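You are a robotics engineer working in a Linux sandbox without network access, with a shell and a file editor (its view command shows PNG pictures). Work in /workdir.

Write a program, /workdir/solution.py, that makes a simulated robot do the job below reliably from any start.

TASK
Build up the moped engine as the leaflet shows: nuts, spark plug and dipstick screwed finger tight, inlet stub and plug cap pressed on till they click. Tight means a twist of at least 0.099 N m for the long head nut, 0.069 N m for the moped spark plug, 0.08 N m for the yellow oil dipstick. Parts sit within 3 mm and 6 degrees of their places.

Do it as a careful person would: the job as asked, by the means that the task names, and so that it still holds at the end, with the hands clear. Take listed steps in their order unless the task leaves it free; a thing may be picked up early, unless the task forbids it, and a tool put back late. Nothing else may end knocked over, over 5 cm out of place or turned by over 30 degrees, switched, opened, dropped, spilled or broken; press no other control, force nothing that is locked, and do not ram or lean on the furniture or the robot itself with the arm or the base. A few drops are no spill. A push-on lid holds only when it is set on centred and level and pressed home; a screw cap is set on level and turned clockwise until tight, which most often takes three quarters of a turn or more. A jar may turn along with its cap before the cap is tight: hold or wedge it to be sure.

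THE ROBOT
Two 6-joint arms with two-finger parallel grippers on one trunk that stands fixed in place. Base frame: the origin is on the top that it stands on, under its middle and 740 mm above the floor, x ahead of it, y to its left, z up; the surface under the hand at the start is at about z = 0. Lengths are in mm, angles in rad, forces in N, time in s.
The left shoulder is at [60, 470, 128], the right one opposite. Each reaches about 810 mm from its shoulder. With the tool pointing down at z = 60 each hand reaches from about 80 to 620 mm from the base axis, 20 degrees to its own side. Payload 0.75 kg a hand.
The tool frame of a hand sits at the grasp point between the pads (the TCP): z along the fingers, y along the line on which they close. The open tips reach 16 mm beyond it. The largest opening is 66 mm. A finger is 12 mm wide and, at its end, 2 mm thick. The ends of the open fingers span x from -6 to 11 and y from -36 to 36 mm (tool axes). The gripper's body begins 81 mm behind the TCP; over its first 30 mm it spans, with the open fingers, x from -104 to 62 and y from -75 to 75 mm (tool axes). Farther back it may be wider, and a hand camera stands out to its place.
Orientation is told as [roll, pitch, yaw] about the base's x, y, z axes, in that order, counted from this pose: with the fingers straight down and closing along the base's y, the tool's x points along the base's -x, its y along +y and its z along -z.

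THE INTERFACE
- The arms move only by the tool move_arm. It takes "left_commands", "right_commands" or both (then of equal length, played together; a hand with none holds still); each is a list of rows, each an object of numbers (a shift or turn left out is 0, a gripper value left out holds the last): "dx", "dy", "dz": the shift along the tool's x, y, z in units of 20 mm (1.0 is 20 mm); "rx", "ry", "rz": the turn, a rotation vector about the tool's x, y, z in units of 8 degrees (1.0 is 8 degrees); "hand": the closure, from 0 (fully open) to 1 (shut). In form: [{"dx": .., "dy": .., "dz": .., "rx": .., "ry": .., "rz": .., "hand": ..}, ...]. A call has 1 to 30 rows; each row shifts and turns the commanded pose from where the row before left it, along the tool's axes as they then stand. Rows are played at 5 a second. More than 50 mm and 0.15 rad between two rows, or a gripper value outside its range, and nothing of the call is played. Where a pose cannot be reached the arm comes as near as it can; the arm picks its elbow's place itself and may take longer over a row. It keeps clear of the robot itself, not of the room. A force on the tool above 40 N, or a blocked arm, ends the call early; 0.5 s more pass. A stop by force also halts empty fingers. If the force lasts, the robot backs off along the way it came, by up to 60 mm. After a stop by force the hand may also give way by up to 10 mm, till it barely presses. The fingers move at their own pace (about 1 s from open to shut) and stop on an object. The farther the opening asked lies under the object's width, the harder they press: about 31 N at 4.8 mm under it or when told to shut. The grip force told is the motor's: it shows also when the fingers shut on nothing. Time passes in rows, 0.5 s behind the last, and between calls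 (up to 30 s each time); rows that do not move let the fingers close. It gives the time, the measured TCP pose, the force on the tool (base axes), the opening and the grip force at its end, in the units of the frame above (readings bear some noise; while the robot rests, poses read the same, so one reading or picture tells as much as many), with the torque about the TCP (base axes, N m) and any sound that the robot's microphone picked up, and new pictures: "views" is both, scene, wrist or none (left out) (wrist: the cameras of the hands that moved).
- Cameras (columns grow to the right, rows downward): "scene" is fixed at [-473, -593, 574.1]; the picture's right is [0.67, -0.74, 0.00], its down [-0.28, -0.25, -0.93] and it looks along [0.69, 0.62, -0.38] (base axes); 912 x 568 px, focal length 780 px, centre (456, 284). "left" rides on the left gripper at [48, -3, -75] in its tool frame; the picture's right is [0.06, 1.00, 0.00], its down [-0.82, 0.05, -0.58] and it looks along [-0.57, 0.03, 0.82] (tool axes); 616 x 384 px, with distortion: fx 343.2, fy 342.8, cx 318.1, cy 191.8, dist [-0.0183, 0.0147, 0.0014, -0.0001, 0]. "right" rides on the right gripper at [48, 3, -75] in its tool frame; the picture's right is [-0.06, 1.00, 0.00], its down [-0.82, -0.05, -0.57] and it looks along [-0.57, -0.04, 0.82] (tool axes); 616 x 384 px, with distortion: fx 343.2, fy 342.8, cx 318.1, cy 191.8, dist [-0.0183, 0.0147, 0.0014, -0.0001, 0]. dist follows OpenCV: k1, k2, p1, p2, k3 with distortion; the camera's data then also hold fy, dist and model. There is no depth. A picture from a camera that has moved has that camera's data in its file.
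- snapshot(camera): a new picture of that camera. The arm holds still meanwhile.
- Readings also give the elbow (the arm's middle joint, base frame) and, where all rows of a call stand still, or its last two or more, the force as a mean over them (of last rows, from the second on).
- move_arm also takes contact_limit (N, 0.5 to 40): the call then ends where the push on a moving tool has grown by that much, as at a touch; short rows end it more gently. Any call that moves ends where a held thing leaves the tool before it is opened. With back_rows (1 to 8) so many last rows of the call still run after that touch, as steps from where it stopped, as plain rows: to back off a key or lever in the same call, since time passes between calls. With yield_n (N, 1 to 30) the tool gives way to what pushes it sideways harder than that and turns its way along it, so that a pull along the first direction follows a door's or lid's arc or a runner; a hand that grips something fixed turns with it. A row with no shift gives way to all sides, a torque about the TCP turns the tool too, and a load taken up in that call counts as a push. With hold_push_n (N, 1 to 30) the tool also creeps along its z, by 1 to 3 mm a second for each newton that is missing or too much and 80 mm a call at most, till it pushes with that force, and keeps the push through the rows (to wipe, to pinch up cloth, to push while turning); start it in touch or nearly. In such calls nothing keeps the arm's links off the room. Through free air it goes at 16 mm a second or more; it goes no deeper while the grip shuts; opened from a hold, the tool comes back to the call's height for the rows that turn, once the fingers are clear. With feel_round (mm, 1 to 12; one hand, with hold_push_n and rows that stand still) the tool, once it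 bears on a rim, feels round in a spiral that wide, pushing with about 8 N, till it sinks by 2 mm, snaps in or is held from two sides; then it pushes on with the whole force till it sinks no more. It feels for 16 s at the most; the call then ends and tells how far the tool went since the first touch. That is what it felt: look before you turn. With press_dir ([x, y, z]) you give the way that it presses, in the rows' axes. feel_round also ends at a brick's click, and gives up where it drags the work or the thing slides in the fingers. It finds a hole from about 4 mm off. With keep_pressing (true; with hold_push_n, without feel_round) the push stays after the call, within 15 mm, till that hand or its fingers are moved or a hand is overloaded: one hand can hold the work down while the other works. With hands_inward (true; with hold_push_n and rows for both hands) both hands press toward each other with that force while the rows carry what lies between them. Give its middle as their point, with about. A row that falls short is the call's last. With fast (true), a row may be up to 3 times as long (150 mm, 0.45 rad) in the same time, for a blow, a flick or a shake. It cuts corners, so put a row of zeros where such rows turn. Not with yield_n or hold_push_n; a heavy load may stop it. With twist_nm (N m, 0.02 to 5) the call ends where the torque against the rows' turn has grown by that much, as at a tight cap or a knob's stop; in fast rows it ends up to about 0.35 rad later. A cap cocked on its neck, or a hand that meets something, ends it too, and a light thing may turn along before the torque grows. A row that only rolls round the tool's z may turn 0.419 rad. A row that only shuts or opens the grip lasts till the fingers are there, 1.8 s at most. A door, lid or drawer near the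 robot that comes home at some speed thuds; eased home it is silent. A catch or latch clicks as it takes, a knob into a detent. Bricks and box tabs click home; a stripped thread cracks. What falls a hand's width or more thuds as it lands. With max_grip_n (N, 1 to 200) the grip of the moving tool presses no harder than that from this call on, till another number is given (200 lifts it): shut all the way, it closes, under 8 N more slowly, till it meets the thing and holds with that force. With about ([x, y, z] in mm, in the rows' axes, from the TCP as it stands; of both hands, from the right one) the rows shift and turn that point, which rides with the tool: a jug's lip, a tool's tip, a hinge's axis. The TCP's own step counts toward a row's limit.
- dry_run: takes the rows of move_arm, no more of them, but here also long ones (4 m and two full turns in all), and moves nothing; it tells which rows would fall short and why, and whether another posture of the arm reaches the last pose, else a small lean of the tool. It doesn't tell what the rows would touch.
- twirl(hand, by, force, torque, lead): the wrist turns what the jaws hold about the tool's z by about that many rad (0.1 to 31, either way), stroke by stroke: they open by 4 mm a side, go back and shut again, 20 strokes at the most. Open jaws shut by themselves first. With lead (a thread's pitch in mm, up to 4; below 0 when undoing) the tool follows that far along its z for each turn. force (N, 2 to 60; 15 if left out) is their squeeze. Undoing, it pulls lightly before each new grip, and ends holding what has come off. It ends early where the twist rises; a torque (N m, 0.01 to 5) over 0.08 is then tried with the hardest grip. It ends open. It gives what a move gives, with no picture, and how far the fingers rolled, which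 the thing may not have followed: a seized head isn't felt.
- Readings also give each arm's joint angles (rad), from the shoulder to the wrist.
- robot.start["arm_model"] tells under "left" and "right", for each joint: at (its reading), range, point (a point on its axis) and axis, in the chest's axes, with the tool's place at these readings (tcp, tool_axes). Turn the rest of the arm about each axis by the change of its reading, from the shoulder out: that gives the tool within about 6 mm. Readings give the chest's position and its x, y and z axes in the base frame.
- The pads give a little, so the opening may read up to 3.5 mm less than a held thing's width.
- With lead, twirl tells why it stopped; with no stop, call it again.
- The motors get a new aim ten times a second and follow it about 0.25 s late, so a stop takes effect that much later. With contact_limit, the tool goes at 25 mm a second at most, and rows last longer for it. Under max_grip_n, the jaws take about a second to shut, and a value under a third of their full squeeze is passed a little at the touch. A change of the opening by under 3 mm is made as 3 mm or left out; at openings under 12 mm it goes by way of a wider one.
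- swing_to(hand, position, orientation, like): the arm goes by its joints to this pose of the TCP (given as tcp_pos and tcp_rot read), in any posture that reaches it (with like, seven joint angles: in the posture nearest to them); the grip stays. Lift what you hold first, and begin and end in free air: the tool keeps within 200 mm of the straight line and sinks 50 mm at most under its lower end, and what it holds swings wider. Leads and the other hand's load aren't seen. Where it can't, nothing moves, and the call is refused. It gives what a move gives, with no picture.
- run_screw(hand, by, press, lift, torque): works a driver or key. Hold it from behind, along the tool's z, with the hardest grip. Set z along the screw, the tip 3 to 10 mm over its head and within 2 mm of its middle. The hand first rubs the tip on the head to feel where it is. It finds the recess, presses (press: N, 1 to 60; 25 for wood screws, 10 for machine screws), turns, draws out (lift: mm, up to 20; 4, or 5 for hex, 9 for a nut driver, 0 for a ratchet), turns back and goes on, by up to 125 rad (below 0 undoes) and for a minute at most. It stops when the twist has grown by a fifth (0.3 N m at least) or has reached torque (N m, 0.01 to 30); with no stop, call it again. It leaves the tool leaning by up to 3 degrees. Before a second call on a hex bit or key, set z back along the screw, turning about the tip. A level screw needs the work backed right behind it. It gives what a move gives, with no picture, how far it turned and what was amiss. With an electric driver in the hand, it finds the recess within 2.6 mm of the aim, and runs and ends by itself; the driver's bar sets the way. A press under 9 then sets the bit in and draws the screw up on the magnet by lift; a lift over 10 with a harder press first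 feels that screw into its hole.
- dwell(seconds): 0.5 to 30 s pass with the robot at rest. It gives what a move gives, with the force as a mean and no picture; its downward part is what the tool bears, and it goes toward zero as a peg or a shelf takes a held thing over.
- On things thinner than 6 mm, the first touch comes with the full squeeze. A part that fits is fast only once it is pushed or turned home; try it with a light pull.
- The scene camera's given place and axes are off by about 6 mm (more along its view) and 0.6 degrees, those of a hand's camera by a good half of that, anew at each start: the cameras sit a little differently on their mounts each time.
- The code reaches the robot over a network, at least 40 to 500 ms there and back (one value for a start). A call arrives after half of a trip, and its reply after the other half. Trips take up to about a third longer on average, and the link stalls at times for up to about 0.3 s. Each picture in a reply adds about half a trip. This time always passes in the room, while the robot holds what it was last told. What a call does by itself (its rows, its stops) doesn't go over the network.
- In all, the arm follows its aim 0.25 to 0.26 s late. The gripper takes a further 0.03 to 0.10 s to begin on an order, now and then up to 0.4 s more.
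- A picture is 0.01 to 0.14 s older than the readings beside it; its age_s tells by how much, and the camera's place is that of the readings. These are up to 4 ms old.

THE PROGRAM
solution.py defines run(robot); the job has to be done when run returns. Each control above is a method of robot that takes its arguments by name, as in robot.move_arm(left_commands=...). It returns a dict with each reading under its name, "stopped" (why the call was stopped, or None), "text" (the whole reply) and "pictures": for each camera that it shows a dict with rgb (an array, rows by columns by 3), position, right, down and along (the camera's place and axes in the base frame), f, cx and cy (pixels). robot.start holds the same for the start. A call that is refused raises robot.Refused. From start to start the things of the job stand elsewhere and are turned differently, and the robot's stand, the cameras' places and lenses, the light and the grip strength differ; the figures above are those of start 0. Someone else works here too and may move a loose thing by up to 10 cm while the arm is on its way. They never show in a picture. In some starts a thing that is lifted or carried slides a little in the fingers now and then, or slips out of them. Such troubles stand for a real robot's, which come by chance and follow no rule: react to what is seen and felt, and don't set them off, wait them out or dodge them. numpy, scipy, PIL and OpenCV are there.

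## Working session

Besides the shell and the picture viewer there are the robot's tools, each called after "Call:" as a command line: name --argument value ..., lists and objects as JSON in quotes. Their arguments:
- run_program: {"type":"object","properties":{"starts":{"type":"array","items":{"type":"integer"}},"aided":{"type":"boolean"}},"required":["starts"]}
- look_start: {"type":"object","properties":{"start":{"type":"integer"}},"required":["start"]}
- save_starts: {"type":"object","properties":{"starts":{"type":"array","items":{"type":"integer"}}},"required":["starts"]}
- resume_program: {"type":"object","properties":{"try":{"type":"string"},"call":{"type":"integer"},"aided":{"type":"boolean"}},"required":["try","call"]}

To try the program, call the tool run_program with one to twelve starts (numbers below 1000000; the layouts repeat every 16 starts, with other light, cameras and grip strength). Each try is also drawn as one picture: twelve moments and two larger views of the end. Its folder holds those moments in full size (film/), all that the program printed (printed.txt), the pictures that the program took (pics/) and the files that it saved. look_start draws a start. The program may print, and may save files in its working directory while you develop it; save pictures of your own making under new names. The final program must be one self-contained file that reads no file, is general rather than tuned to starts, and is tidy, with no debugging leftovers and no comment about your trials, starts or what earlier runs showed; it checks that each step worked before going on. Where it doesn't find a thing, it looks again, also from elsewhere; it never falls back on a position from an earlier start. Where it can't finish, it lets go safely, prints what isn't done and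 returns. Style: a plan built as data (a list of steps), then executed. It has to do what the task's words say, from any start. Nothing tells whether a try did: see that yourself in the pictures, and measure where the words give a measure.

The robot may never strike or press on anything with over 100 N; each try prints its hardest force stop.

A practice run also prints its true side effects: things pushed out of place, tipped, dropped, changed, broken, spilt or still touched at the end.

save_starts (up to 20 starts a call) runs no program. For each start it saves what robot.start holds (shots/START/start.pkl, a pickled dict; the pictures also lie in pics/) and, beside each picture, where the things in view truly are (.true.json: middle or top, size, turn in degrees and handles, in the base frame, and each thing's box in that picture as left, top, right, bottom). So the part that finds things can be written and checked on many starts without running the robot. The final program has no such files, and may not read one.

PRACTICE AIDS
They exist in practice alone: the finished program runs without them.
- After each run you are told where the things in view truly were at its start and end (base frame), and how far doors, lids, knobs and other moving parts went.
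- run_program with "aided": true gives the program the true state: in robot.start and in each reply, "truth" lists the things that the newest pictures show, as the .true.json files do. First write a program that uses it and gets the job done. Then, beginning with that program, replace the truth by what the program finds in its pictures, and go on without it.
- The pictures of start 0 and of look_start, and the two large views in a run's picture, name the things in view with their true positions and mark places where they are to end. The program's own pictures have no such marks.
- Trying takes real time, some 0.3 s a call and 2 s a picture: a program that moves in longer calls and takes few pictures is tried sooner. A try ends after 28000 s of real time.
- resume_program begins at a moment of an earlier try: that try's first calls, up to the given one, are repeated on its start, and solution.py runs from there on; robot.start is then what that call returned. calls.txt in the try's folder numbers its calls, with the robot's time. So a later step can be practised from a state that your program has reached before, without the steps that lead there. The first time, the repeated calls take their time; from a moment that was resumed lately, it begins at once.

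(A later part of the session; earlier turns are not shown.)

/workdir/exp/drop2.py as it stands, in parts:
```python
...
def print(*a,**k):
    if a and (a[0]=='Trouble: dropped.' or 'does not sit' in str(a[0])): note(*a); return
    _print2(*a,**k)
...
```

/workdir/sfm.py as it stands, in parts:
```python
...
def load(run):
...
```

```bash
cd /workdir && cat src/75_bench.py
```

```text
# --------------------------------------------------------------- the bench

# Where each hand looks from at first: x, y, z, and yaw and pitch in degrees.
SURVEY = {
    "left": [(250, 480, 260, 0, 20), (330, 350, 280, -40, -15), (380, 300, 270, -70, 15), (250, 300, 270, 0, 20),
             (140, 320, 250, -50, 15), (130, 200, 260, 0, 25), (140, 130, 250, -65, 20), (250, 130, 280, 0, 20),
             (350, 150, 275, -35, 8), (250, 100, 290, 20, -20), (300, 200, 280, 50, -5), (350, 250, 275, -80, 0)],
    "right": [(250, -330, 250, 0, 20), (420, -300, 230, 0, 20), (330, -250, 260, 50, -15), (380, -180, 255, 60, 10),
              (350, -140, 260, 25, 10), (250, -120, 270, 0, 20), (140, -130, 250, 65, 20), (130, -170, 260, 0, 25),
              (140, -320, 250, 50, 15), (250, -100, 290, 10, -20), (300, -200, 260, 90, 0), (330, -200, 260, -50, -5)]}
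LOOSE = [BARREL, HEAD, BASE_GASKET, HEAD_GASKET, CAP, DIPSTICK, REED, STUB, PLUG, WASHER, NUT]
LEDGES = (5, 22, 42, 70, 92, 102, 144, 172, 186, 210)


def outlook(arm, point, yaw, pitch, distance, sight=(-0.3, 0, 1)):
    """The pose of the tool from which its camera has the point at that distance along the line of sight."""
    return tool_at(point, yaw, pitch) @ pose(-arm.mount[:3, 3] - unit(sight) * distance)


def outlooks(arm, thing, pitches=(-15, 10), first=0):
    """Poses of the tool from which its camera looks at a thing from near by."""
    return [outlook(arm, thing.middle, yaw * DEG, pitch * DEG, distance + 0.8 * thing.kind.shape.radius)
            for yaw, pitch, distance in product(range(first, 360, 30), pitches, (140, 200, 280))]


def area_round(point, radius):
    """The spans of x and y that lie within that radius of a point, and in or near the work area."""
    return np.array([np.clip(np.clip(at, low, high) + np.array([-radius, radius]), low - 70, high + 70)
                     for at, (low, high) in zip(point, WORK_AREA)])


class Bench:
    """The two arms, and what is known of the things before them."""

    def __init__(self, robot):
        self.arms = {}
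        for hand in SIDE:
            self.arms[hand] = Arm(robot, hand, self.arms)
        self.things, self.engine, self.random = [], None, np.random.default_rng(0)

    def add(self, kind, T):
        self.things.append(Thing(kind, T))
        return self.things[-1]

    def others(self, *without):
        return [thing for thing in self.things if thing not in without and not thing.lost]

    def screens(self, arm, *without):
        """What can hide a thing from the arm's camera."""
        return screens_of(self.others(*without)) + arm_shapes(arm.other)

    def space(self, arm, *without):
        """What the arm has to keep clear of."""
        return Space(self.screens(arm, arm.load, *without))

    def travel(self, arm, goal, look=False):
        arm.go(*route(arm, goal, self.space(arm), carried(arm)), look=look)

    def retire(self, arm):
        if norm(gap(arm.tool, arm.home)[:3]) > 30:
            self.travel(arm, arm.home)

    def survey(self, rise=0.0):
        """Looks over the whole bench, calibrates the arms by that, and finds the things."""
        views, self.things = [], [Thing(STAND, np.eye(4))]
        for arm in self.arms.values():
            arm.anchor(arm.home)
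        for hand, arm in self.arms.items():
            for x, y, z, yaw, pitch in SURVEY[hand]:
                arm.go(tool_at((x, y, z + rise), yaw * DEG, pitch * DEG), look=True)
                views.append(arm.view)
            arm.go(arm.home)
        calibrate(self.arms, views)
        for arm in self.arms.values():
            balance_colours(arm, views)
        engines = [sighting.T for sighting in find(ENGINE, views, self.things) if sighting.merit > 0.6 * CREDIBLE]
        if not engines:
            raise Trouble("the engine is not to be found")
        self.engine = self.add(ENGINE, engines[0])
        self.engine.mounted = True
        self.add(NEXT_JOB, self.engine.T)
        behind = self.engine.middle[:2, None] + [(60, 260), (-250, 250)]
        leaflets = find(LEAFLET, views, self.things, behind, places=1)
        if not leaflets:
            raise Trouble("the leaflet is not to be found")
        self.add(LEAFLET, leaflets[0].T)
        for kind in [BOARD, RACK] + LOOSE:
            count = max(1, sum(step.kind is kind for step in PLAN))
            found = [s.T for s in find(kind, views, self.others(), places=2 * count + 3) if s.merit > 0.8 * CREDIBLE]
            for k in range(count):
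                self.add(kind, found[k] if k < len(found) else self.engine.T).lost = k >= len(found)
        level = levelling([thing for thing in self.others() if thing.kind in (ENGINE, BOARD, RACK, BARREL, HEAD)])
        for arm in self.arms.values():
            arm.base = level @ arm.base
        for thing in self.things[1:]:
            thing.T = level @ thing.T

    def look_from(self, arm, poses, shape, T, without, count=2, probes=None):
        """Takes pictures of a shape at T from those of the tool's poses that show it best and from different sides."""
        probes = apply(T, shape.points[::len(shape.points) // 40 + 1] if probes is None else probes)
        target, screens, space = probes.mean(0), self.screens(arm, arm.load, without), self.space(arm)
        options, views = [], []
        for tool in poses:
            ease = comfort(arm, tool)
            if ease > -2:
                view = arm.preview(tool)
                shown = view.shows(probes, screens).mean()
                if shown > 0.15 and space.leeway(arm, tool, carried(arm)) > 8:
                    options.append((np.log(shown ** 1.5 / norm(view.eye - target)) + ease / 4, view.eye - target, tool))
        while options and len(views) < count:
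            def worth(option):
                apart = min([angle_between(option[1], view.eye - target) for view in views] + [0.6])
                return option[0] + np.log(apart + 0.05) - arm.length(arm.tool, option[2]) / 2500

            tool = options.pop(np.argmax([worth(option) for option in options]))[2]
            try:
                stops = route(arm, tool, space, carried(arm))
            except Trouble:
                continue
            arm.go(*stops, look=True)
            views.append(arm.view)
        return views

    def inspect(self, arm, thing, count=2):
        """Pictures of a thing from near by; the other hand takes them where this one cannot."""
        for arm in (arm, arm.other):
            self.retire(arm.other)
            poses = outlooks(arm, thing, first=self.random.integers(30) * thing.lost)
            views = self.look_from(arm, poses, thing.kind.shape, thing.T, thing, count)
            if views:
                return views
        return []

    def orient(self, arm, barrel):
        """Looks round the barrel until it is plain on which side its exhaust is."""
        sides, views = [barrel.T @ turn(Z, quarters * np.pi / 2) for quarters in (0, 1, -1, 2)], []
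        for side in sides:
            barrel.T = side
            views += self.look_from(arm, outlooks(arm, barrel, (-35, -20)), EXHAUST, side, None, 1)
            fits = [fit(EXHAUST, T, views, (1, 1, 1, 0.01, 0.01, 0.02), 3.0, self.screens(arm, barrel))[1:] for T in sides]
            (quality, pixels), barrel.T = max(zip(fits, sides), key=lambda option: (option[0][0] - 0.3) * option[0][1])
            if quality > 0.4 and pixels > 150:
                return

    def sightings(self, part, views, radius, ledges=(), evidence=-np.inf):
        """Poses at which the views show a loose part lying within that radius of where it was, the likeliest first."""
        if not views:
            return []
        kind, others = part.kind, self.others(part)
        screens = screens_of(others)
        found = find(kind, views, others, area_round(part.middle, radius), 3 if radius < 100 else 7, ledges)
        found.append(weightiest(kind, [slide(kind.shape, part.T, views, 4, screens)[1]], views, screens))
        found = [s for s in found if s.credible and s.evidence > evidence and Space(screens).clearance(s.T, [(kind.shape.cloud, 0)]) < 7]
        poses = [at_rest(kind, s.T) for s in sorted(found, key=lambda s: -s.weight)]
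        return [T @ turn(Z, np.pi / 2 * round(yaw_of(inv(T) @ part.T) * 2 / np.pi) * (kind is BARREL)) for T in poses]

    def confirm(self, part, views):
        """Finds from views from near by whether a loose part lies about where it is thought to, and notes where."""
        fallen = ([apply(part.T, part.kind.shape.corners)[:, 2].min()], 110) if part.lost else ()
        poses = self.sightings(part, views, part.kind.shape.radius + 25, *fallen)
        part.T, part.lost = (poses[0], False) if poses else (part.T, True)
        return not part.lost

    def nearest_arm(self, point):
        return min(self.arms.values(), key=lambda arm: norm(point - SHOULDER[arm.hand]))

    def comb(self, part, radius, views, count=4):
        """Further pictures of those places within that radius of a lost part that the views show least."""
        screens, chosen = screens_of(self.others(part)), []
        space, spots = Space(screens), self.random.uniform(*area_round(part.middle, 0.8 * radius).T, (400, 2))
        places = np.array([(x, y, z + 4) for (x, y), z in product(spots, (0, 12, 42, 100, 210))
                           if 0 < space.clearance(shift(x, y, z + 4), [(np.zeros((1, 3)), 0)]) < 15 - 9 * (z == 12)])

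        def shown(view):
            return view.shows(places, screens) * np.minimum(330 / norm(places - view.eye, axis=1), 1) ** 2

        options, seen = [], sum(map(shown, views), np.zeros(len(places)))
        for arm, place in product(self.arms.values(), places[:350]):
            yaw, pitch, distance = self.random.uniform((-np.pi, -0.5, 220), (np.pi, 0.35, 400))
            tool = outlook(arm, place, yaw, pitch, distance)
            over_bench = tool[2, 3] > 110 and all(low < at < high for at, (low, high) in zip(tool[:2, 3], WORK_AREA))
            if over_bench and comfort(arm, tool) > -2 and space.leeway(arm, tool, carried(arm)) > 20:
                options.append((arm, tool, shown(arm.preview(tool))))
        for _ in range(min(count, len(options))):
            arm, tool, showing = options.pop(np.argmax([showing @ 0.35 ** seen for _, _, showing in options]))
            chosen.append((arm, tool))
            seen += showing
        for arm, tool in sorted(chosen, key=lambda choice: choice[0].hand):
            self.retire(arm.other)
            try:
                self.travel(arm, tool, look=True)
            except Trouble:
                continue
            yield arm.view

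    def locate(self, arm, part):
        """Makes sure of where a loose part lies; if it is gone, looks ever farther round."""
        if not part.lost and self.confirm(part, self.inspect(arm, part)):
            return
        last, views, tried = part.T, [], []
        for radius in (130, 200, 300, 450, 700, 1200):
            views += list(self.comb(part, radius, views))
            for T in self.sightings(part, views, radius, LEDGES)[:4]:
                part.T = T
                if sum(norm(part.middle - place) < 12 for place in tried) < 2:
                    tried.append(part.middle)
                    close = self.inspect(self.nearest_arm(part.middle), part, 3)
                    if self.confirm(part, close):
                        return
                    views += close
            part.T = last
        raise Trouble(f"the {part.kind.name} is not to be found")
```

```bash
cd /workdir && cat src/80_hands.py
```

```text
# --------------------------------------------------- taking and passing parts

def spins(kind):
    """Turns about its axis by which a part may have rolled in the fingers."""
    return [turn(Z, spin * DEG) for spin in ((0, 20, -20) if kind.small and kind.turns else (0,))]


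def hold_axes(arm):
    """In the tool's frame: the way across the load, the way that the fingers close, and the load's axis."""
    return frame(Z, Y, arm.grasped[:3, 2])[:3, [1, 2, 0]]


def differs(arm, held, distance, angle):
    """Tells whether the load sits off that pose in the fingers by more than this distance or tilt."""
    return norm(apply(arm.held, arm.grip.at) - apply(held, arm.grip.at)) > distance or \
        angle_between(arm.held[:3, 2], held[:3, 2]) > angle


def refit_held(arm, slide=0.4):
    """Finds from the arm's last picture how its load sits in the fingers, and tells how well that fits."""
    kind, views, pivot = arm.load.kind, [arm.view.in_hand()], pose(arm.grip.at)

    def refit(starts, *spread):
        spread += (0.2 if kind.small and kind.turns else 0.03,)
        return max((fit(kind.shape, T, views, spread, 5.0, axes=hold_axes(arm), pivot=arm.grip.at)[:2] for T in starts),
                   key=lambda result: result[1])

    T, quality = refit((arm.grasped @ spin for spin in spins(kind)), 1.5, 0.8, slide, 0.008, 0.012)
    if quality < max(0.85 * arm.match, 0.5):
        if kind.small:
            slid, better = refit((shift(x) @ T for x in (0, -2.5, 2.5)), 1.5, 0.8, 1.2, 0.008, 0.03)
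        else:
            turns = product(np.radians(range(-12, 13, 6)), np.radians(range(-8, 9, 4)))
            slid, better = refit((nudge(T @ pivot, np.r_[0, 0, 0, 0, angles]) @ inv(pivot) for angles in turns), 2, 0.8, 2, 0.02, 0.06)
        if better > quality + 0.08:
            arm.grasped, T, quality = slid, slid, better
    if kind.turns == 6:
        T = T @ turn(Z, -round(yaw_of(inv(arm.grasped) @ T) * 3 / np.pi) * np.pi / 3)
    arm.held, arm.load.T, arm.match = T, arm.tool @ T, quality
    return quality


def witness(bench, arm):
    """Has the other hand look at the load from the side, which shows if it has slid or tilted in the fingers."""
    part, helper, pivot, grasped = arm.load, arm.other, pose(arm.grip.at), arm.grasped
    poses, holder = [], Space(arm_shapes(arm), table=False)
    for yaw, pitch, distance in product(np.radians(range(0, 360, 20)), np.radians((-35, -20, 0)), (170, 220, 280, 350)):
        post = outlook(helper, part.middle, yaw, pitch, distance, (-0.8, 0, 1))
        side = unit(apply(post, helper.mount[:3, 3]) - part.middle)
        if abs(side @ arm.tool[:3, 1]) > 0.45 and side @ unit(SHOULDER[helper.hand] - part.middle) > 0.15 \
                and holder.leeway(helper, post, carried(helper)) > 18:
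            poses.append(post)
    views = bench.look_from(helper, poses, part.kind.shape, part.T, part)
    tool, spread = arm.tool, (2, 1.2, 2, 0.02, 0.1, 0.2 if part.kind.small and part.kind.turns else 0.02)
    screens = bench.screens(helper, part) + [(finger_shape(round(arm.width)), tool, 1.2)]

    def refit(x=0.0, z=0.0, tilt=0.0):
        start = tool @ nudge(arm.held @ pivot, np.array([x, 0, z, 0, tilt, 0])) @ inv(pivot)
        return fit(part.kind.shape, start, views, spread, 4.0, screens, tool[:3, :3] @ hold_axes(arm), arm.grip.at)

    if views:
        stayed = best_fit(part.kind, [refit()], views, screens)
        starts = product((-4, 0, 4), (-4, 0, 4), (-0.5, -0.25, 0, 0.25, 0.5))
        slid = best_fit(part.kind, [refit(*start) for start in starts], views, screens)
        T, merit = slid if slid[1] > stayed[1] + 0.05 else stayed
        if merit > CREDIBLE * (1.8 if part.kind is WASHER else 0.8) and differs(arm, inv(tool) @ T, 3.2, 3.5 * DEG):
            before, arm.grasped = arm.match, inv(tool) @ T
            if refit_held(arm, slide=1.2) > before - 0.04:
                arm.grasped = arm.held
            else:
                arm.grasped = grasped
                refit_held(arm)
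    bench.retire(helper)


def check_hold(bench, arm, closely=False):
    """Finds how the load sits in the fingers; the other hand helps where the arm's own picture leaves doubt."""
    before, grasped = arm.match, arm.grasped
    if refit_held(arm) < max(0.8 * before, 0.4) or closely or arm.load.kind.small and arm.grasped is not grasped:
        witness(bench, arm)


def askew(arm, distance, angle):
    return differs(arm, inv(arm.grip.T), distance, angle)


def close_on(arm, part, T, grip):
    """Goes in to a part at pose T, shuts the fingers on it, and gives its pose in the hand."""
    goal = T @ grip.T
    arm.go(goal @ shift(z=-grip.depth - 10))
    arm.settle(goal @ shift(z=-grip.depth - 10), 1.2)
    opening, on_table = arm.opening, apply(goal, Z * TIP)[2] < -1
    for short in (4.5, 3, 1.5, 0) if on_table and not part.kind.small else (0,):
        arm.go(goal @ shift(z=-short), free=False)
        if arm.wrench[2] > 9:
            break
    if apply(inv(goal), arm.tool[:3, 3])[2] > -4 - 3 * part.kind.flat:
        arm.set_fingers(0, HOLDS[part.kind].squeeze)
        if grip.waist.least < arm.width < grip.width + 2.5:
            pivot, planned = pose(grip.at), inv(grip.T)
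            off = gap(planned @ pivot, inv(arm.tool) @ T @ pivot) * (1, 0, 1, 0, 1, 0)
            if on_table and part.kind.flat:
                off[2] = -HOLDS[part.kind].top.z
            return nudge(planned @ pivot, off) @ inv(pivot)
        arm.set_fingers(opening)
    arm.draw_back(goal, STANDOFF)
    raise Trouble(f"the fingers missed the {part.kind.name}")


def let_go(arm, back=STANDOFF, margin=5):
    """Opens the fingers a little and draws them off the load."""
    tool = arm.tool
    arm.release()
    arm.set_fingers(max(arm.width, arm.grip.width) + 2 * margin)
    arm.draw_back(tool, back)


def last_look(bench, arm, part, T, grip, spread):
    """Goes to where the hand sets in for a grip on a part at T, and gives the part's pose as seen from there."""
    bench.travel(arm, T @ grip.T @ shift(z=-STANDOFF), look=True)
    screens, held = bench.screens(arm, part), arm.other.load is part
    seen, quality, _ = max((fit(part.kind.shape, T @ spin, [arm.view], spread, 5.0, screens, T[:3, :3] if held else np.eye(3))
                            for spin in spins(part.kind)[:3 if held else 1]), key=lambda result: result[1])
    if quality < CREDIBLE:
        raise Trouble(f"the {part.kind.name} is not where it was")
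    return spun_like(part.kind, seen, T)


def take(bench, arm, part, grip, opening):
    """Picks up a loose part."""
    bench.retire(arm.other)
    arm.set_fingers(opening)
    part.misses.append((arm, part.T @ grip.T))
    part.T = at_rest(part.kind, last_look(bench, arm, part, part.T, grip, (1.5, 1.5, 0.5, 0.02, 0.02, 0.04)))
    on_engine = part.middle[2] > 90
    if part.kind.small or part.picked is None:
        part.picked = part.T
    arm.hold(part, grip, close_on(arm, part, part.T, grip))
    part.misses = []
    arm.go(shift(z=STANDOFF) @ arm.tool if on_engine else arm.tool @ shift(z=-STANDOFF), look=True, free=False)
    refit_held(arm)


def hand_over(bench, giver, T, end, grip):
    """Passes the giver's load, held up at pose T, to the other hand."""
    taker, part = giver.other, giver.load
    bench.travel(giver, T @ inv(giver.held), look=True)
    check_hold(bench, giver, closely=True)
    taker.set_fingers(grip.width + 12)
    seen = last_look(bench, taker, part, part.T @ end, grip, (1, 1, 1, 0.03, 0.03, 0.2))
    held = close_on(taker, part, seen, grip)
    let_go(giver, back=50)
    taker.hold(part, grip, held)
    bench.retire(giver)
    taker.look()
    refit_held(taker)


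def come_down(bench, arm, goal):
    """Takes the load to a pose close over something, from above, and has a picture taken there."""
    above = [T for T in (shift(z=z) @ goal for z in (16, 8)) if comfort(arm, T) > -2][:1]
    arm.go(*route(arm, (above or [goal])[0], bench.space(arm), carried(arm)), *[goal] * len(above), look=True)


def park(bench, arm):
    """Leaves a small load on the table where both arms can get at it, and a large one where it was first taken."""
    part, space = arm.load, bench.space(arm)
    if part.kind.small:
        upright = arm.grip.waist is HOLDS[part.kind].top and HOLDS[part.kind].stands
        spot = parking(arm, np.eye(4) if upright else part.picked, space)
    else:
        def suits(spot):
            tool = spot @ inv(arm.held)
            return comfort(arm, tool) + min(space.clearance(tool, hand_clouds(round(arm.width))), 4)

        spot = max((part.picked @ turn(Z, 2 * np.pi * k / part.kind.turns) for k in range(part.kind.turns)), key=suits)
    come_down(bench, arm, shift(z=12) @ spot @ inv(arm.held))
    check_hold(bench, arm)
    arm.go(shift(z=-0.5) @ spot @ inv(arm.held), pace=0.6, free=False)
    let_go(arm)
    part.T = at_rest(part.kind, part.T)


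def bare_space(bench):
    return Space(screens_of(thing for thing in bench.things if thing.mounted or thing.kind in (LEAFLET, STAND)))


def final_grips(bench, step):
    return {arm: mounting_grips(arm, step, bench.engine, bare_space(bench)) for arm in bench.arms.values()}


def pick_for(bench, part, final, shapes=()):
    """The best pick for a part among the other things and these further shapes, or None; at need the fingers may graze."""
    space, bare = Space([*screens_of(bench.others(part)), *shapes]), bare_space(bench)
    return None if part.lost else best_pick(part, final, space, bare, 0.3) or best_pick(part, final, space, bare, -1.3)


def choose_part(bench, step):
    """The loose part of the step's kind that is best to get at."""
    parts, final = [thing for thing in bench.things if thing.kind is step.kind and not thing.mounted], final_grips(bench, step)
    return parts[0] if len(parts) == 1 else max(parts, key=lambda part: (pick_for(bench, part, final) or [-np.inf])[0])


def ways_out(bench, part, final, space):
    """Level shifts over what a part lies on, each with the score of picking it up at its end."""
    T, cloud, ways = part.T, apply(part.T, part.kind.shape.cloud), []
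    core = [(0.8 * cloud + 0.2 * part.middle + Z, 0)]
    ground = [(np.r_[part.middle[:2], cloud[:, 2].min() - 7][None], 0)]
    needed = min(space.clearance(np.eye(4), core), 0) - 0.1
    for way in map(heading, np.radians(range(0, 360, 15))):
        reach = 0
        while reach < 60 and space.clearance(pose(way * (reach + 4)), core) > needed \
                and space.clearance(pose(way * (reach + 9)), ground) < 0:
            reach += 4
        for distance in range(reach, 7, -16):
            part.T = pose(way * distance) @ T
            pick = pick_for(bench, part, final)
            ways += [(pick[0] - distance / 50, way * distance)] if pick else []
    part.T = T
    return ways


def drag_out(bench, part, final, least):
    """Draws a cornered part to where a pick scores at least so much, with the tips of the shut fingers pressed on its top.

    Tells whether there was such a way.
    """
    space, hand, options = Space(screens_of(bench.others(part))), hand_clouds(0), []
    ways = sorted((way for way in ways_out(bench, part, final, space) if way[0] > least), key=lambda way: -way[0])[:12]
    top = np.r_[part.middle[:2], apply(part.T, part.kind.shape.corners)[:, 2].max()]
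    for yaw, toward, lean in bench.random.uniform(0, (2 * np.pi, 2 * np.pi, 1), (800 * bool(ways), 3)):
        leaning = turn(heading(toward), lean) @ tool_at((0, 0, 0), yaw)
        tips = apply(leaning, np.concatenate(fingers(0)))
        tool = pose(top - tips[tips[:, 2] < tips[:, 2].min() + 1].mean(0)) @ leaning
        ease, arm = max(((comfort(arm, tool), arm) for arm in bench.arms.values()), key=lambda option: option[0])
        room = min(space.leeway(arm, tool @ shift(z=-back), hand) for back in (0, 12, STANDOFF)) if ease > -3 else 0
        for score, way in ways if room > 0.5 else ():
            tightest = min(room, 3, *(space.leeway(arm, pose(way * share) @ tool, hand) for share in (0.25, 0.5, 0.75, 1)))
            options += [(score / 2 + ease + tightest, arm, tool, way)] if tightest > -0.5 else []
    if options:
        _, arm, tool, way = max(options, key=lambda option: option[0])
        bench.retire(arm.other)
        arm.set_fingers(0)
        bench.travel(arm, tool @ shift(z=-STANDOFF))
        arm.go(tool @ shift(z=-8))
        arm.settle(tool @ shift(z=-8))
        arm.go(pose(-5 * Z) @ tool, pose(way - 5 * Z) @ tool, pose(way + 4 * Z) @ tool, pace=0.5, free=False)
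        arm.draw_back(arm.tool, STANDOFF)
        part.T = pose(way) @ part.T
        bench.locate(arm, part)
    return bool(options)


def fetch(bench, part, final):
    """Finds a loose part and picks it up; gives the arm that has it."""
    pick = pick_for(bench, part, final)
    arm = pick[1] if pick else bench.nearest_arm(part.middle)
    bench.locate(arm, part)
    if part.kind is BARREL:
        bench.orient(arm, part)
    for drags_left in (2, 1, 0):
        pick = pick_for(bench, part, final)
        cornered = part.kind.small and (pick is None or part.kind.flat and not pick[2].upright)
        if not (drags_left and cornered and drag_out(bench, part, final, pick[0] + 1 if pick else -np.inf)):
            break
    if pick is None:
        raise Trouble(f"no hand can get at the {part.kind.name}")
    _, arm, grip, opening, part.T = pick
    take(bench, arm, part, grip, opening)
    return arm


def bring(bench, step, part):
    """Gets the part into a hand that can mount it, and gives that arm."""
    final = final_grips(bench, step)
    for _ in range(5):
        arm = next((arm for arm in bench.arms.values() if arm.load), None) or fetch(bench, part, final)
        if arm.load is part and arm.grip in final[arm]:
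            return arm
        place = arm.load is part and arm.grip.waist in HOLDS[step.kind].low and \
            meeting(arm, arm.other, step.kind, arm.held, arm.grip.width, final[arm.other], Space(screens_of(bench.others(part))))
        if place:
            hand_over(bench, arm, *place)
        else:
            park(bench, arm)
    raise Trouble(f"the {step.kind.name} does not get into the right hand")
```

```bash
cd /workdir && cat src/85_mount.py src/90_run.py
```

```text
# ---------------------------------------------------------------- mounting

WRIST_FRICTION = 0.04
HARD_DOWN = 0.25


def guide_of(bench, step):
    return next(thing for thing in bench.things if thing.kind is step.guide and thing.mounted)


def line_up(bench, arm, step):
    """Looks at the step's guide with the part in hand, and gives the part's seat."""
    bench.retire(arm.other)
    found = best_seat(arm, step, bench.engine, arm.held, min(arm.width + 10, WIDEST), bench.space(arm))
    if found is None:
        park(bench, arm)
        raise Trouble(f"the {step.kind.name} cannot be brought to its seat")
    seat, guide = found[1], guide_of(bench, step)
    mouth = apply(inv(guide.T) @ seat, Z * step.entry)
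    shape = guide.kind.shape.around(mouth, 30 if step.kind.small else 75)
    hover = seat @ shift(z=step.entry) @ inv(arm.held)
    asides = [(-12, 0), (15, 40), (15, -40)] if step.kind.small else [(0, 0), (0, 85), (0, -85), (40, 0)]
    poses = [shift(z=height) @ hover @ turn(Z, roll * DEG) @ shift(x, y)
             for height in (16, 30, 45) for roll in (0, 35, -35, 70, -70) for x, y in asides]
    views = bench.look_from(arm, poses, shape, guide.T, guide, 3 if step.kind.small else 2,
                            mouth + circle(9, 2, n=12) if step.kind.small else None)
    T = fit(shape, guide.T, views, (1.5, 1.5, 1, 0.004, 0.004, 0.015), 6.0, bench.screens(arm, guide, arm.load), pivot=mouth)[0]
    return T @ inv(guide.T) @ seat


def height_over(seat, arm):
    return apply(inv(seat), arm.load.T[:3, 3])[2]


def sunk(step, part):
    """How far the whole underside of the part lies below the mouth of its guide."""
    corners = step.kind.shape.corners
    return step.entry - apply(inv(part.seat) @ part.T, corners[corners[:, 2] < 0.5])[:, 2].max()


def enter(bench, arm, step, seat):
    """Brings the part onto its guide; where it bears on the rim, it is led round in circles until it sinks."""
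    def tool(height, aside=0.0):
        return seat @ pose(Z * (step.entry + height) + aside) @ inv(arm.held)

    def check(closely=False):
        check_hold(bench, arm, closely)
        if step.kind.small and askew(arm, 5, (22 if step.kind.flat else 10) * DEG):
            raise Trouble(f"the {step.kind.name} sits askew in the fingers")

    part = arm.load
    come_down(bench, arm, tool(HOVER))
    check(closely=step.kind.small and not step.kind.flat)
    part.seat, part.fitter, part.fast, arm.heard, held = seat, arm, False, "", arm.held
    arm.go(tool(4))
    arm.settle(tool(4))
    for radius in (0, 1.5, 3):
        angles = np.radians(range(0, 420, 60)) if radius else []
        arm.go(*(tool(-8, radius * heading(a)) for a in angles), tool(-8), pace=1 if radius else 0.6, free=False, look=True)
        check()
        part.guided = sunk(step, part) > 3.3
        if part.guided:
            return
        if not step.kind.small and differs(arm, held, 4, 4 * DEG):
            break
    raise Trouble(f"the {step.kind.name} does not go in")


def take_again(bench, step, part):
    """Takes hold of a part that is on its guide but not home, and gives the arm."""
    space, final = Space(screens_of(bench.others(part))), final_grips(bench, step)
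    part.seat = frame(part.seat[:3, 3], part.seat[:3, 2], part.T[:3, 0])
    rise = apply(inv(part.seat), part.T[:3, 3])[2]
    back = shift(z=-max(STANDOFF, step.entry - rise))
    options = [(comfort(arm, tool) + comfort(arm, tool @ back) + min(room, 4) / 2 + (arm is part.fitter), arm, grip, opening)
               for arm in final for grip in final[arm] for tool in [part.T @ grip.T]
               for room, opening in [widest_room(space, part.seat @ shift(z=step.drop + 2) @ grip.T, grip.width)]]
    _, arm, grip, opening = max(options, key=lambda option: option[0])
    bench.retire(arm.other)
    arm.set_fingers(opening)
    bench.travel(arm, part.T @ grip.T @ back)
    part.guided = False
    arm.hold(part, grip, close_on(arm, part, part.T, grip))
    part.guided = True
    return arm


def lower(arm, step):
    """Lets the part down its guide, and eases it on for the last few millimetres."""
    seat = arm.load.seat
    heights = [step.drop + 2] * int(height_over(seat, arm) > step.drop + 5) + [step.drop - 2.5]
    arm.go(*(seat @ shift(z=z) @ inv(arm.held) for z in heights), pace=0.6, free=False)


def leave(arm, step):
    """Lets go of the part on its guide, and draws the hand up and away."""
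    arm.go(arm.tool, free=False)
    let_go(arm, back=max(STANDOFF, step.entry - step.drop), margin=4)


def clicked(arm):
    return "snap" in arm.heard or "click" in arm.heard


def press(arm, step, part):
    """Presses the part home, ever harder, and tells whether it clicked."""
    arm.set_fingers(0)
    for push in (8, 14, 20, 25, 30, 34, 38, 42):
        arm.go(part.seat @ inv(arm.held), push=-Z * push)
        if clicked(arm) or arm.wrench[2] > 31 or height_over(part.seat, arm) < -7:
            break
    arm.go(arm.tool, free=False)
    return clicked(arm)


def screw(arm, step, part):
    """Turns the part down stroke by stroke, and tells whether it got tight."""
    waist, corners, notch, seat = arm.grip.waist, step.kind.shape.corners, 2 * np.pi / step.kind.turns, part.seat
    widest = 2 * norm(corners[corners[:, 2] > waist.z, :2], axis=1).max()
    height = np.clip(height_over(seat, arm), 0, step.drop + 1)

    def on_axis():
        return frame(apply(seat, Z * (max(height, 0) + 2 + waist.z + TIP)), -seat[:3, 2], arm.tool[:3, 0])

    def grip_anew(back, off=0.0):
        arm.go(arm.tool, free=False)
        arm.release()
        arm.set_fingers(widest + (20 if back else 9))
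        if back:
            arm.go(shift(z=2) @ on_axis(), free=False)
            arm.roll(-back)
        arm.go(on_axis() @ shift(-off))
        arm.set_fingers(0)
        if not waist.width - 5 < arm.width < widest + 4:
            raise Trouble(f"the {step.kind.name} is not between the fingers")

    def tighten():
        """Turns on in small steps, through the rising twist, until the part is hard down or the fingers slip."""
        twists = []
        for _ in range(2):
            grip_anew(notch * (arm.q[5] > 2.3), PAD)
            for _ in range(11):
                arm.roll(0.04, off=PAD)
                twists.append(arm.wrench[5] - WRIST_FRICTION)
                if twists[-1] > HARD_DOWN:
                    return True
            if np.mean(sorted(twists)[-4:]) < 0.8 * step.twist:
                return False
        return np.mean(sorted(twists)[-6:]) > 1.3 * step.twist

    while height > -2.5 * step.pitch:
        angle = 2.85 - arm.q[5]
        advance = step.pitch * angle / (2 * np.pi)
        arm.go(arm.tool, push=-3 * Z)
        start = arm.q[5]
        stopped = arm.roll(angle, advance, twist_nm=0.8 * step.twist)["stopped"]
        height -= max(advance * (arm.q[5] - start) / angle, 0.3)
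        if (stopped or arm.wrench[5] - WRIST_FRICTION > step.twist) and tighten():
            return True
        grip_anew((arm.q[5] + 2.85) // notch * notch)
    return False


FIXINGS = {"press": press, "screw": screw}


def sits(bench, step, part):
    """Looks at a part that was lowered to its seat, notes where it is, and tells whether it sits there."""
    kind, seat, arm = step.kind, part.seat, part.fitter
    part.T = seated = seat if step.fixing == "lay" else frame(seat[:3, 3], seat[:3, 2], part.T[:3, 0])
    part.lost, needed = False, CREDIBLE * (0.8 if part.guided else 1.5)
    views, screens = bench.inspect(arm, part), screens_of(bench.others(part))

    def look_for(starts, spread):
        return best_fit(kind, [fit(kind.shape, T, views, spread, 6.0, screens) for T in starts], views, screens)

    turns = np.arange(0, 2 * np.pi / kind.turns - 0.01, 0.35) if step.fixing == "screw" else [0]
    T, merit = look_for((seated @ shift(z=z) @ turn(Z, spin) for z in (0, 3.5, 7) for spin in turns), (1.5, 1.5, 2, 0.04, 0.04, 0.2))
    off = apply(inv(seat), T[:3, 3]) / (1.7 if step.fixing == "press" and part.fast else 1)
    if merit > needed and norm(off[:2]) < 4.5 and off[2] < 2.8 and angle_between(T[:3, 2], seat[:3, 2]) < 5 * DEG:
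        part.T = frame(T[:3, 3], seat[:3, 2], T[:3, 0])
        return True
    tilts = (0.22, 0.45) if kind.flat else (0.27,) * kind.small
    leans = [np.eye(4)] + [turn(heading(k * np.pi / 4), tilt) for k in range(8) for tilt in tilts]
    starts = [T] + [seated @ shift(z=z) @ lean for z in np.arange(4, step.entry + 5, 4) for lean in leans]
    T, merit = look_for(starts, (2, 2, 3, 0.15, 0.15, 0.3))
    part.T, part.lost = (T, False) if merit > max(needed, CREDIBLE) else (seated, True)
    return False


def on_guide(step, part):
    off = apply(inv(part.seat), part.T[:3, 3])
    return norm(off[:2]) < 4 and sunk(step, part) > 0 and angle_between(part.T[:3, 2], Z) < (30 if step.kind.flat else 10) * DEG


def check_mounted(bench, step, part):
    """Raises Trouble unless the part is on its seat and fast; notes where it is instead."""
    if not sits(bench, step, part):
        if part.lost:
            bench.locate(part.fitter, part)
        part.guided, part.fast = on_guide(step, part), False
        if not part.guided:
            part.seat = None
        raise Trouble(f"the {step.kind.name} does not sit on its seat")
    part.guided = True
    if step.fixing in FIXINGS and not part.fast:
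        raise Trouble(f"the {step.kind.name} is not fast")
    part.mounted = True


def mount(bench, step, part):
    """One go at getting the part onto its seat and fast."""
    if part.guided:
        arm = take_again(bench, step, part)
    else:
        arm = bring(bench, step, part)
        enter(bench, arm, step, line_up(bench, arm, step))
        if step.fixing in FIXINGS and askew(arm, 2.5, 3.5 * DEG):
            lower(arm, step)
            leave(arm, step)
            arm = take_again(bench, step, part)
    lower(arm, step)
    if step.fixing in FIXINGS:
        part.fast |= FIXINGS[step.fixing](arm, step, part)
    leave(arm, step)


# ------------------------------------------------------------------ the job

ATTEMPTS = 10


def back_off(bench, step, part):
    """After a trouble: gets the hands into free air. A part that is not on its guide is put down, if it is small or askew."""
    seat = bench.engine.T @ step.seat
    if part.lost and part.seat is None and norm((part.middle - seat[:3, 3])[:2]) < 60:
        part.seat, part.fitter = seat, bench.nearest_arm(seat[:3, 3])
    for arm in sorted(bench.arms.values(), key=lambda arm: bool(arm.load)):
        if arm.load and part.guided:
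            leave(arm, step)
        elif arm.load:
            if part.seat is not None:
                arm.go(shift(z=max(step.entry + HOVER - height_over(part.seat, arm), 0)) @ arm.tool, free=False)
                part.seat = None
            bench.retire(arm.other)
            arm.look()
            check_hold(bench, arm, closely=True)
            if part.kind.small or askew(arm, 3.5, 3.5 * DEG):
                park(bench, arm)
        else:
            if arm.opening == 0:
                arm.set_fingers(arm.width + 10)
            if bench.space(arm).clearance(arm.tool, carried(arm)) < 8:
                arm.draw_back(arm.tool, STANDOFF)


def succeeds(action, *arguments):
    try:
        action(*arguments)
    except Trouble as trouble:
        print(f"Trouble: {trouble}.")
        return False
    return True


def make_room(bench, step):
    """Sets aside those parts for a step that the earlier steps would box in."""
    final, built = final_grips(bench, step), [(s.kind.shape, bench.engine.T @ s.seat) for s in PLAN[:PLAN.index(step)]]
    for part in [thing for thing in bench.things if thing.kind is step.kind]:
        for _ in range(3):
            now, later = pick_for(bench, part, final), pick_for(bench, part, final, built)
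            if not now or later and later[0] > now[0] - 1.4:
                break
            if not succeeds(lambda: park(bench, fetch(bench, part, final))):
                succeeds(back_off, bench, step, part)


def carry_out(bench, step):
    """Works at a step until it is done, or has failed too often."""
    part = choose_part(bench, step)
    for _ in range(ATTEMPTS):
        unseen = part.lost and part.seat is not None
        if not unseen and not succeeds(mount, bench, step, part):
            succeeds(back_off, bench, step, part)
        in_hand = any(arm.load for arm in bench.arms.values())
        if part.seat is not None and not in_hand and succeeds(check_mounted, bench, step, part):
            return
    raise Trouble(f"the {step.kind.name} could not be mounted")


def stand_down(bench, arm):
    """Puts down what the hand still holds, and takes the hand away."""
    if arm.load:
        park(bench, arm)
    bench.retire(arm)


def run(robot):
    bench, left = Bench(robot), list(PLAN)
    if succeeds(bench.survey) or succeeds(bench.survey, 25):
        for step in {step.kind: step for step in reversed(PLAN[1:]) if step.kind.small}.values():
            make_room(bench, step)
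        while left and succeeds(carry_out, bench, left[0]):
            left.pop(0)
    for arm in bench.arms.values():
        succeeds(stand_down, bench, arm)
    print("Not done: " + ", ".join(step.kind.name for step in left) + "." if left else "The engine is built up.")
```

```bash
cd /workdir && wc -l solution.py && tail -5 solution.py && ls exp && cat exp/gasket.py && cat lg.py dbg.py pv.py dv.py && df -h . | tail -1 && ls runs/048_start10/* | head
```

```text
2361 solution.py
        while left and succeeds(carry_out, bench, left[0]):
            left.pop(0)
    for arm in bench.arms.values():
        succeeds(stand_down, bench, arm)
    print("Not done: " + ", ".join(step.kind.name for step in left) + "." if left else "The engine is built up.")
drop2.py
dry.py
e1.py
e10.py
e11.py
e2.py
e3.py
e4.py
e5.py
e6.py
e7.py
e8.py
e9.py
full.py
gasket.py

def run(robot):
    b,resumed=begin(robot,Bench)
    N=int(os.getcwd().split('start')[-1])
    try:
        b.survey(); checkpoint(b,'survey')
        for kind in (BASE_GASKET,HEAD_GASKET):
            HOLDS[kind].squeeze=F=[12,18,200][N%3]
            step=Step(kind,(0,0,100),entry=110,drop=23); part=choose_part(b,step); print('\n',kind.name,F,end=': ')
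            for _ in range(2):
                arm=bring(b,step,part); print('w',arm.width,REC.last['left_gripper_force'],end=' ')
                for k in range(3):
                    seat=line_up(b,arm,step); held=arm.held
                    try: enter(b,arm,step,seat); r='ok'
                    except Trouble as e: r='NO'
                    print(r,round(angle_between(held[:3,2],arm.held[:3,2])/DEG),end=', ')
                    arm.go(shift(z=22)@arm.tool,free=False,look=True); part.seat=None; part.guided=False
                    check_hold(b,arm)
                    if askew(arm,3.5,3.5*DEG): break
                park(b,arm); print('|',end=' ')
    except Trouble as e: print('GAVE UP',e)
    except Exception: traceback.print_exc(file=sys.stdout); return
    for arm in b.arms.values(): succeeds(stand_down,b,arm)
"""lg.py RUN FROM TO [n]: compact log lines (n: notes only)"""
import sys,glob,re
run=sorted(glob.glob(f'/workdir/runs/{sys.argv[1]}*'))[-1]; a,b=int(sys.argv[2]),int(sys.argv[3]); n=0
for l in open(run+'/log.txt'):
    l=l.rstrip()
    if l[:1].isdigit(): n=int(l.split()[0])
    if '# dry' in l: n=int(l.split()[2]); continue
    if not a<=n<=b or 'checkpoint' in l or 'look_for' in l or 'best_fit' in l: continue
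    shown=globals().get('shown',0)+1
    if shown>70: break
    if l[:1].isdigit():
        if len(sys.argv)>4 and 'stopped' not in l and 'heard' not in l: continue
        l=re.sub(r'stops so far: \d+, the hardest at \d+ N','',l); l=re.sub(r'^(\d+) [\d.]+ move_arm ',r'\1 ',l)
        l=l.replace("{'views': 'none'}",'').replace("{'views': 'wrist'}",'V').replace("{'views': 'none', 'max_grip_n': ",'G').replace("{'views': 'none', 'twist_nm': ",'T').replace('left','L').replace('right','R').replace(', ',' ')
        l=re.sub(r'\(the readings.*','',l); l=re.sub(r'(\d\.\d\d\d)\d+',r'\1',l)
    else: l=(f'{n}' if len(sys.argv)>4 else '')+re.sub(r'\[ +','[',re.sub(r' +',' ',l.replace('np.float64','')))
    print(l[:170])
"""dbg.py RUN FROM TO [cols]: montage of the debug crops of calls FROM..TO"""
import sys,glob,cv2,numpy as np
run=sorted(glob.glob(f'/workdir/runs/{sys.argv[1]}*'))[-1]; a,b=int(sys.argv[2]),int(sys.argv[3]); W=int(sys.argv[4]) if len(sys.argv)>4 else 7
t=[]
for f in sorted(glob.glob(run+'/dbg/*.jpg')):
    if a<=int(f.split('/')[-1][:4])<=b:
        im=cv2.imread(f); t+=np.hsplit(im,im.shape[1]//im.shape[0])
while len(t)%W: t.append(t[0]*0)
cv2.imwrite('/tmp/m.png',np.vstack([np.hstack(t[i:i+W]) for i in range(0,len(t),W)])); print(len(t))
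"""pv.py RUN call,call,... [cols] -> /tmp/m.png of the raw pictures of those calls"""
import sys,glob,pickle,os,cv2,numpy as np
run=sorted(glob.glob(f'/workdir/runs/{sys.argv[1]}*'))[-1]; want=[int(x) for x in sys.argv[2].split(',')]; cols=int(sys.argv[3]) if len(sys.argv)>3 else 2
files=[p for p in sorted(glob.glob(run+'/pics/*.png'),key=lambda p:int(os.path.basename(p).split('_')[0])) if '/000_' not in p]
f=open(run+'/log.pkl','rb'); P={}
while True:
    try: n,name,kw,r=pickle.load(f)
    except EOFError: break
    for h in('left','right'):
        if kw.get('camera')==h or kw.get('views')=='wrist' and h+'_commands' in kw: P[n]=files.pop(0) if files else None
ims=[]
for n in want:
    n=min(P,key=lambda k:abs(k-n)); im=(255*(cv2.imread(P[n])/255.)**.75).astype(np.uint8)[::-1,::-1].copy(); cv2.putText(im,f'{n} {P[n][-9:-4]}',(3,15),0,.5,(0,255,0)); ims.append(im)
while len(ims)%cols: ims.append(ims[0]*0)
cv2.imwrite('/tmp/m.png',np.vstack([np.hstack(ims[i:i+cols]) for i in range(0,len(ims),cols)]))
"""offline: lib + rec helpers in one namespace"""
exec(open('/workdir/lib.py').read()+open('/workdir/rec.py').read())
Arm.barred=lambda *a: False
/dev/vda        252G  7.7G   74G  10% /
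runs/048_start10/ck:

runs/048_start10/dbg:
```

```bash
cd /workdir && ls pics | head; ls shots | head -30; ls shots/0 shots/0/pics; for r in runs/03[2-7]*; do echo $r $(ls $r/ck 2>/dev/null | wc -l) $(ls $r/dbg 2>/dev/null | wc -l) $(du -sm $r | cut -f1); done | head -50
```

```text
0
1
10
11
12
13
14
15
2
3
4
5
6
7
8
9
shots/0:
pics
start.pkl

shots/0/pics:
000_left.json
000_left.png
000_left.true.json
000_right.json
000_right.png
000_right.true.json
000_scene.json
000_scene.png
000_scene.true.json
runs/032_start0 5 270 202
runs/032_start1 3 45 25
runs/032_start2 5 234 173
runs/032_start3 5 108 84
runs/032_start4 5 210 161
runs/032_start5 5 266 202
runs/032_start6 5 133 103
runs/032_start7 5 148 109
runs/033_start0 12 245 137
runs/033_start1 19 474 302
runs/033_start2 19 610 396
runs/033_start3 7 660 99
runs/033_start4 19 522 301
runs/033_start5 19 367 217
runs/033_start6 19 358 230
runs/033_start7 16 441 275
runs/034_start7 0 0 3
runs/035_start10 4 81 55
runs/035_start11 19 409 259
runs/035_start12 2 44 34
runs/035_start13 5 116 73
runs/035_start14 5 145 87
runs/035_start15 5 118 68
runs/035_start8 5 1089 110
runs/035_start9 2 35 22
runs/036_start13 2 134 100
runs/036_start14 2 88 70
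runs/036_start15 2 13 13
runs/036_start6 2 19 19
runs/036_start7 2 84 69
runs/036_start8 2 120 94
runs/037_start0 3 30 24
runs/037_start10 2 36 16
runs/037_start12 2 497 22
runs/037_start13 7 139 72
runs/037_start14 2 497 22
runs/037_start15 10 342 121
runs/037_start8 19 459 291
runs/037_start9 15 267 160
```

```bash
cd /workdir && cat runs/037_start8/ck/list.txt; cat runs/033_start1/ck/list.txt | head -30; cat > /tmp/a.py <<'E'
import cv2,numpy as np
ims=[cv2.imread(f'/workdir/shots/{k}/pics/000_left.png')[::-1,::-1] for k in (0,8,11,3)]
cv2.imwrite('/tmp/m.png',np.vstack([np.hstack(ims[:2]),np.hstack(ims[2:])]))
E
python3 /tmp/a.py; python3 -c "
import json
for t in json.load(open('/workdir/shots/8/pics/000_scene.true.json')): print(t)" | cut -c1-260 | head -20
```

```text
30 survey
47 room
62 brought reed block
87 mounted reed block
100 brought inlet stub
134 mounted inlet stub
185 brought dipstick
260 mounted dipstick
275 brought green base gasket
310 brought green base gasket
327 mounted green base gasket
340 brought barrel
361 mounted barrel
372 brought copper head gasket
407 brought copper head gasket
424 mounted copper head gasket
435 brought cylinder head
453 mounted cylinder head
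488 brought washer
515 mounted washer
547 brought washer
585 brought washer
623 brought washer
668 brought washer
695 mounted washer
729 brought washer
753 mounted washer
786 brought washer
823 brought washer
849 mounted washer
885 brought head nut
973 mounted head nut
1007 brought head nut
1106 mounted head nut
1142 brought head nut
1225 mounted head nut
1260 brought head nut
1347 mounted head nut
1388 brought spark plug
1508 mounted spark plug
1541 brought plug cap
1575 mounted plug cap
30 survey
38 brought reed block
55 mounted reed block
63 brought inlet stub
89 mounted inlet stub
114 brought dipstick
180 mounted dipstick
190 brought green base gasket
201 mounted green base gasket
211 brought barrel
224 mounted barrel
233 brought copper head gasket
245 mounted copper head gasket
254 brought cylinder head
266 mounted cylinder head
291 brought washer
317 brought washer
345 brought washer
373 brought washer
388 mounted washer
413 brought washer
440 brought washer
467 brought washer
492 brought washer
516 brought washer
532 mounted washer
556 brought washer
573 mounted washer
596 brought washer
611 mounted washer
time_s
things
```

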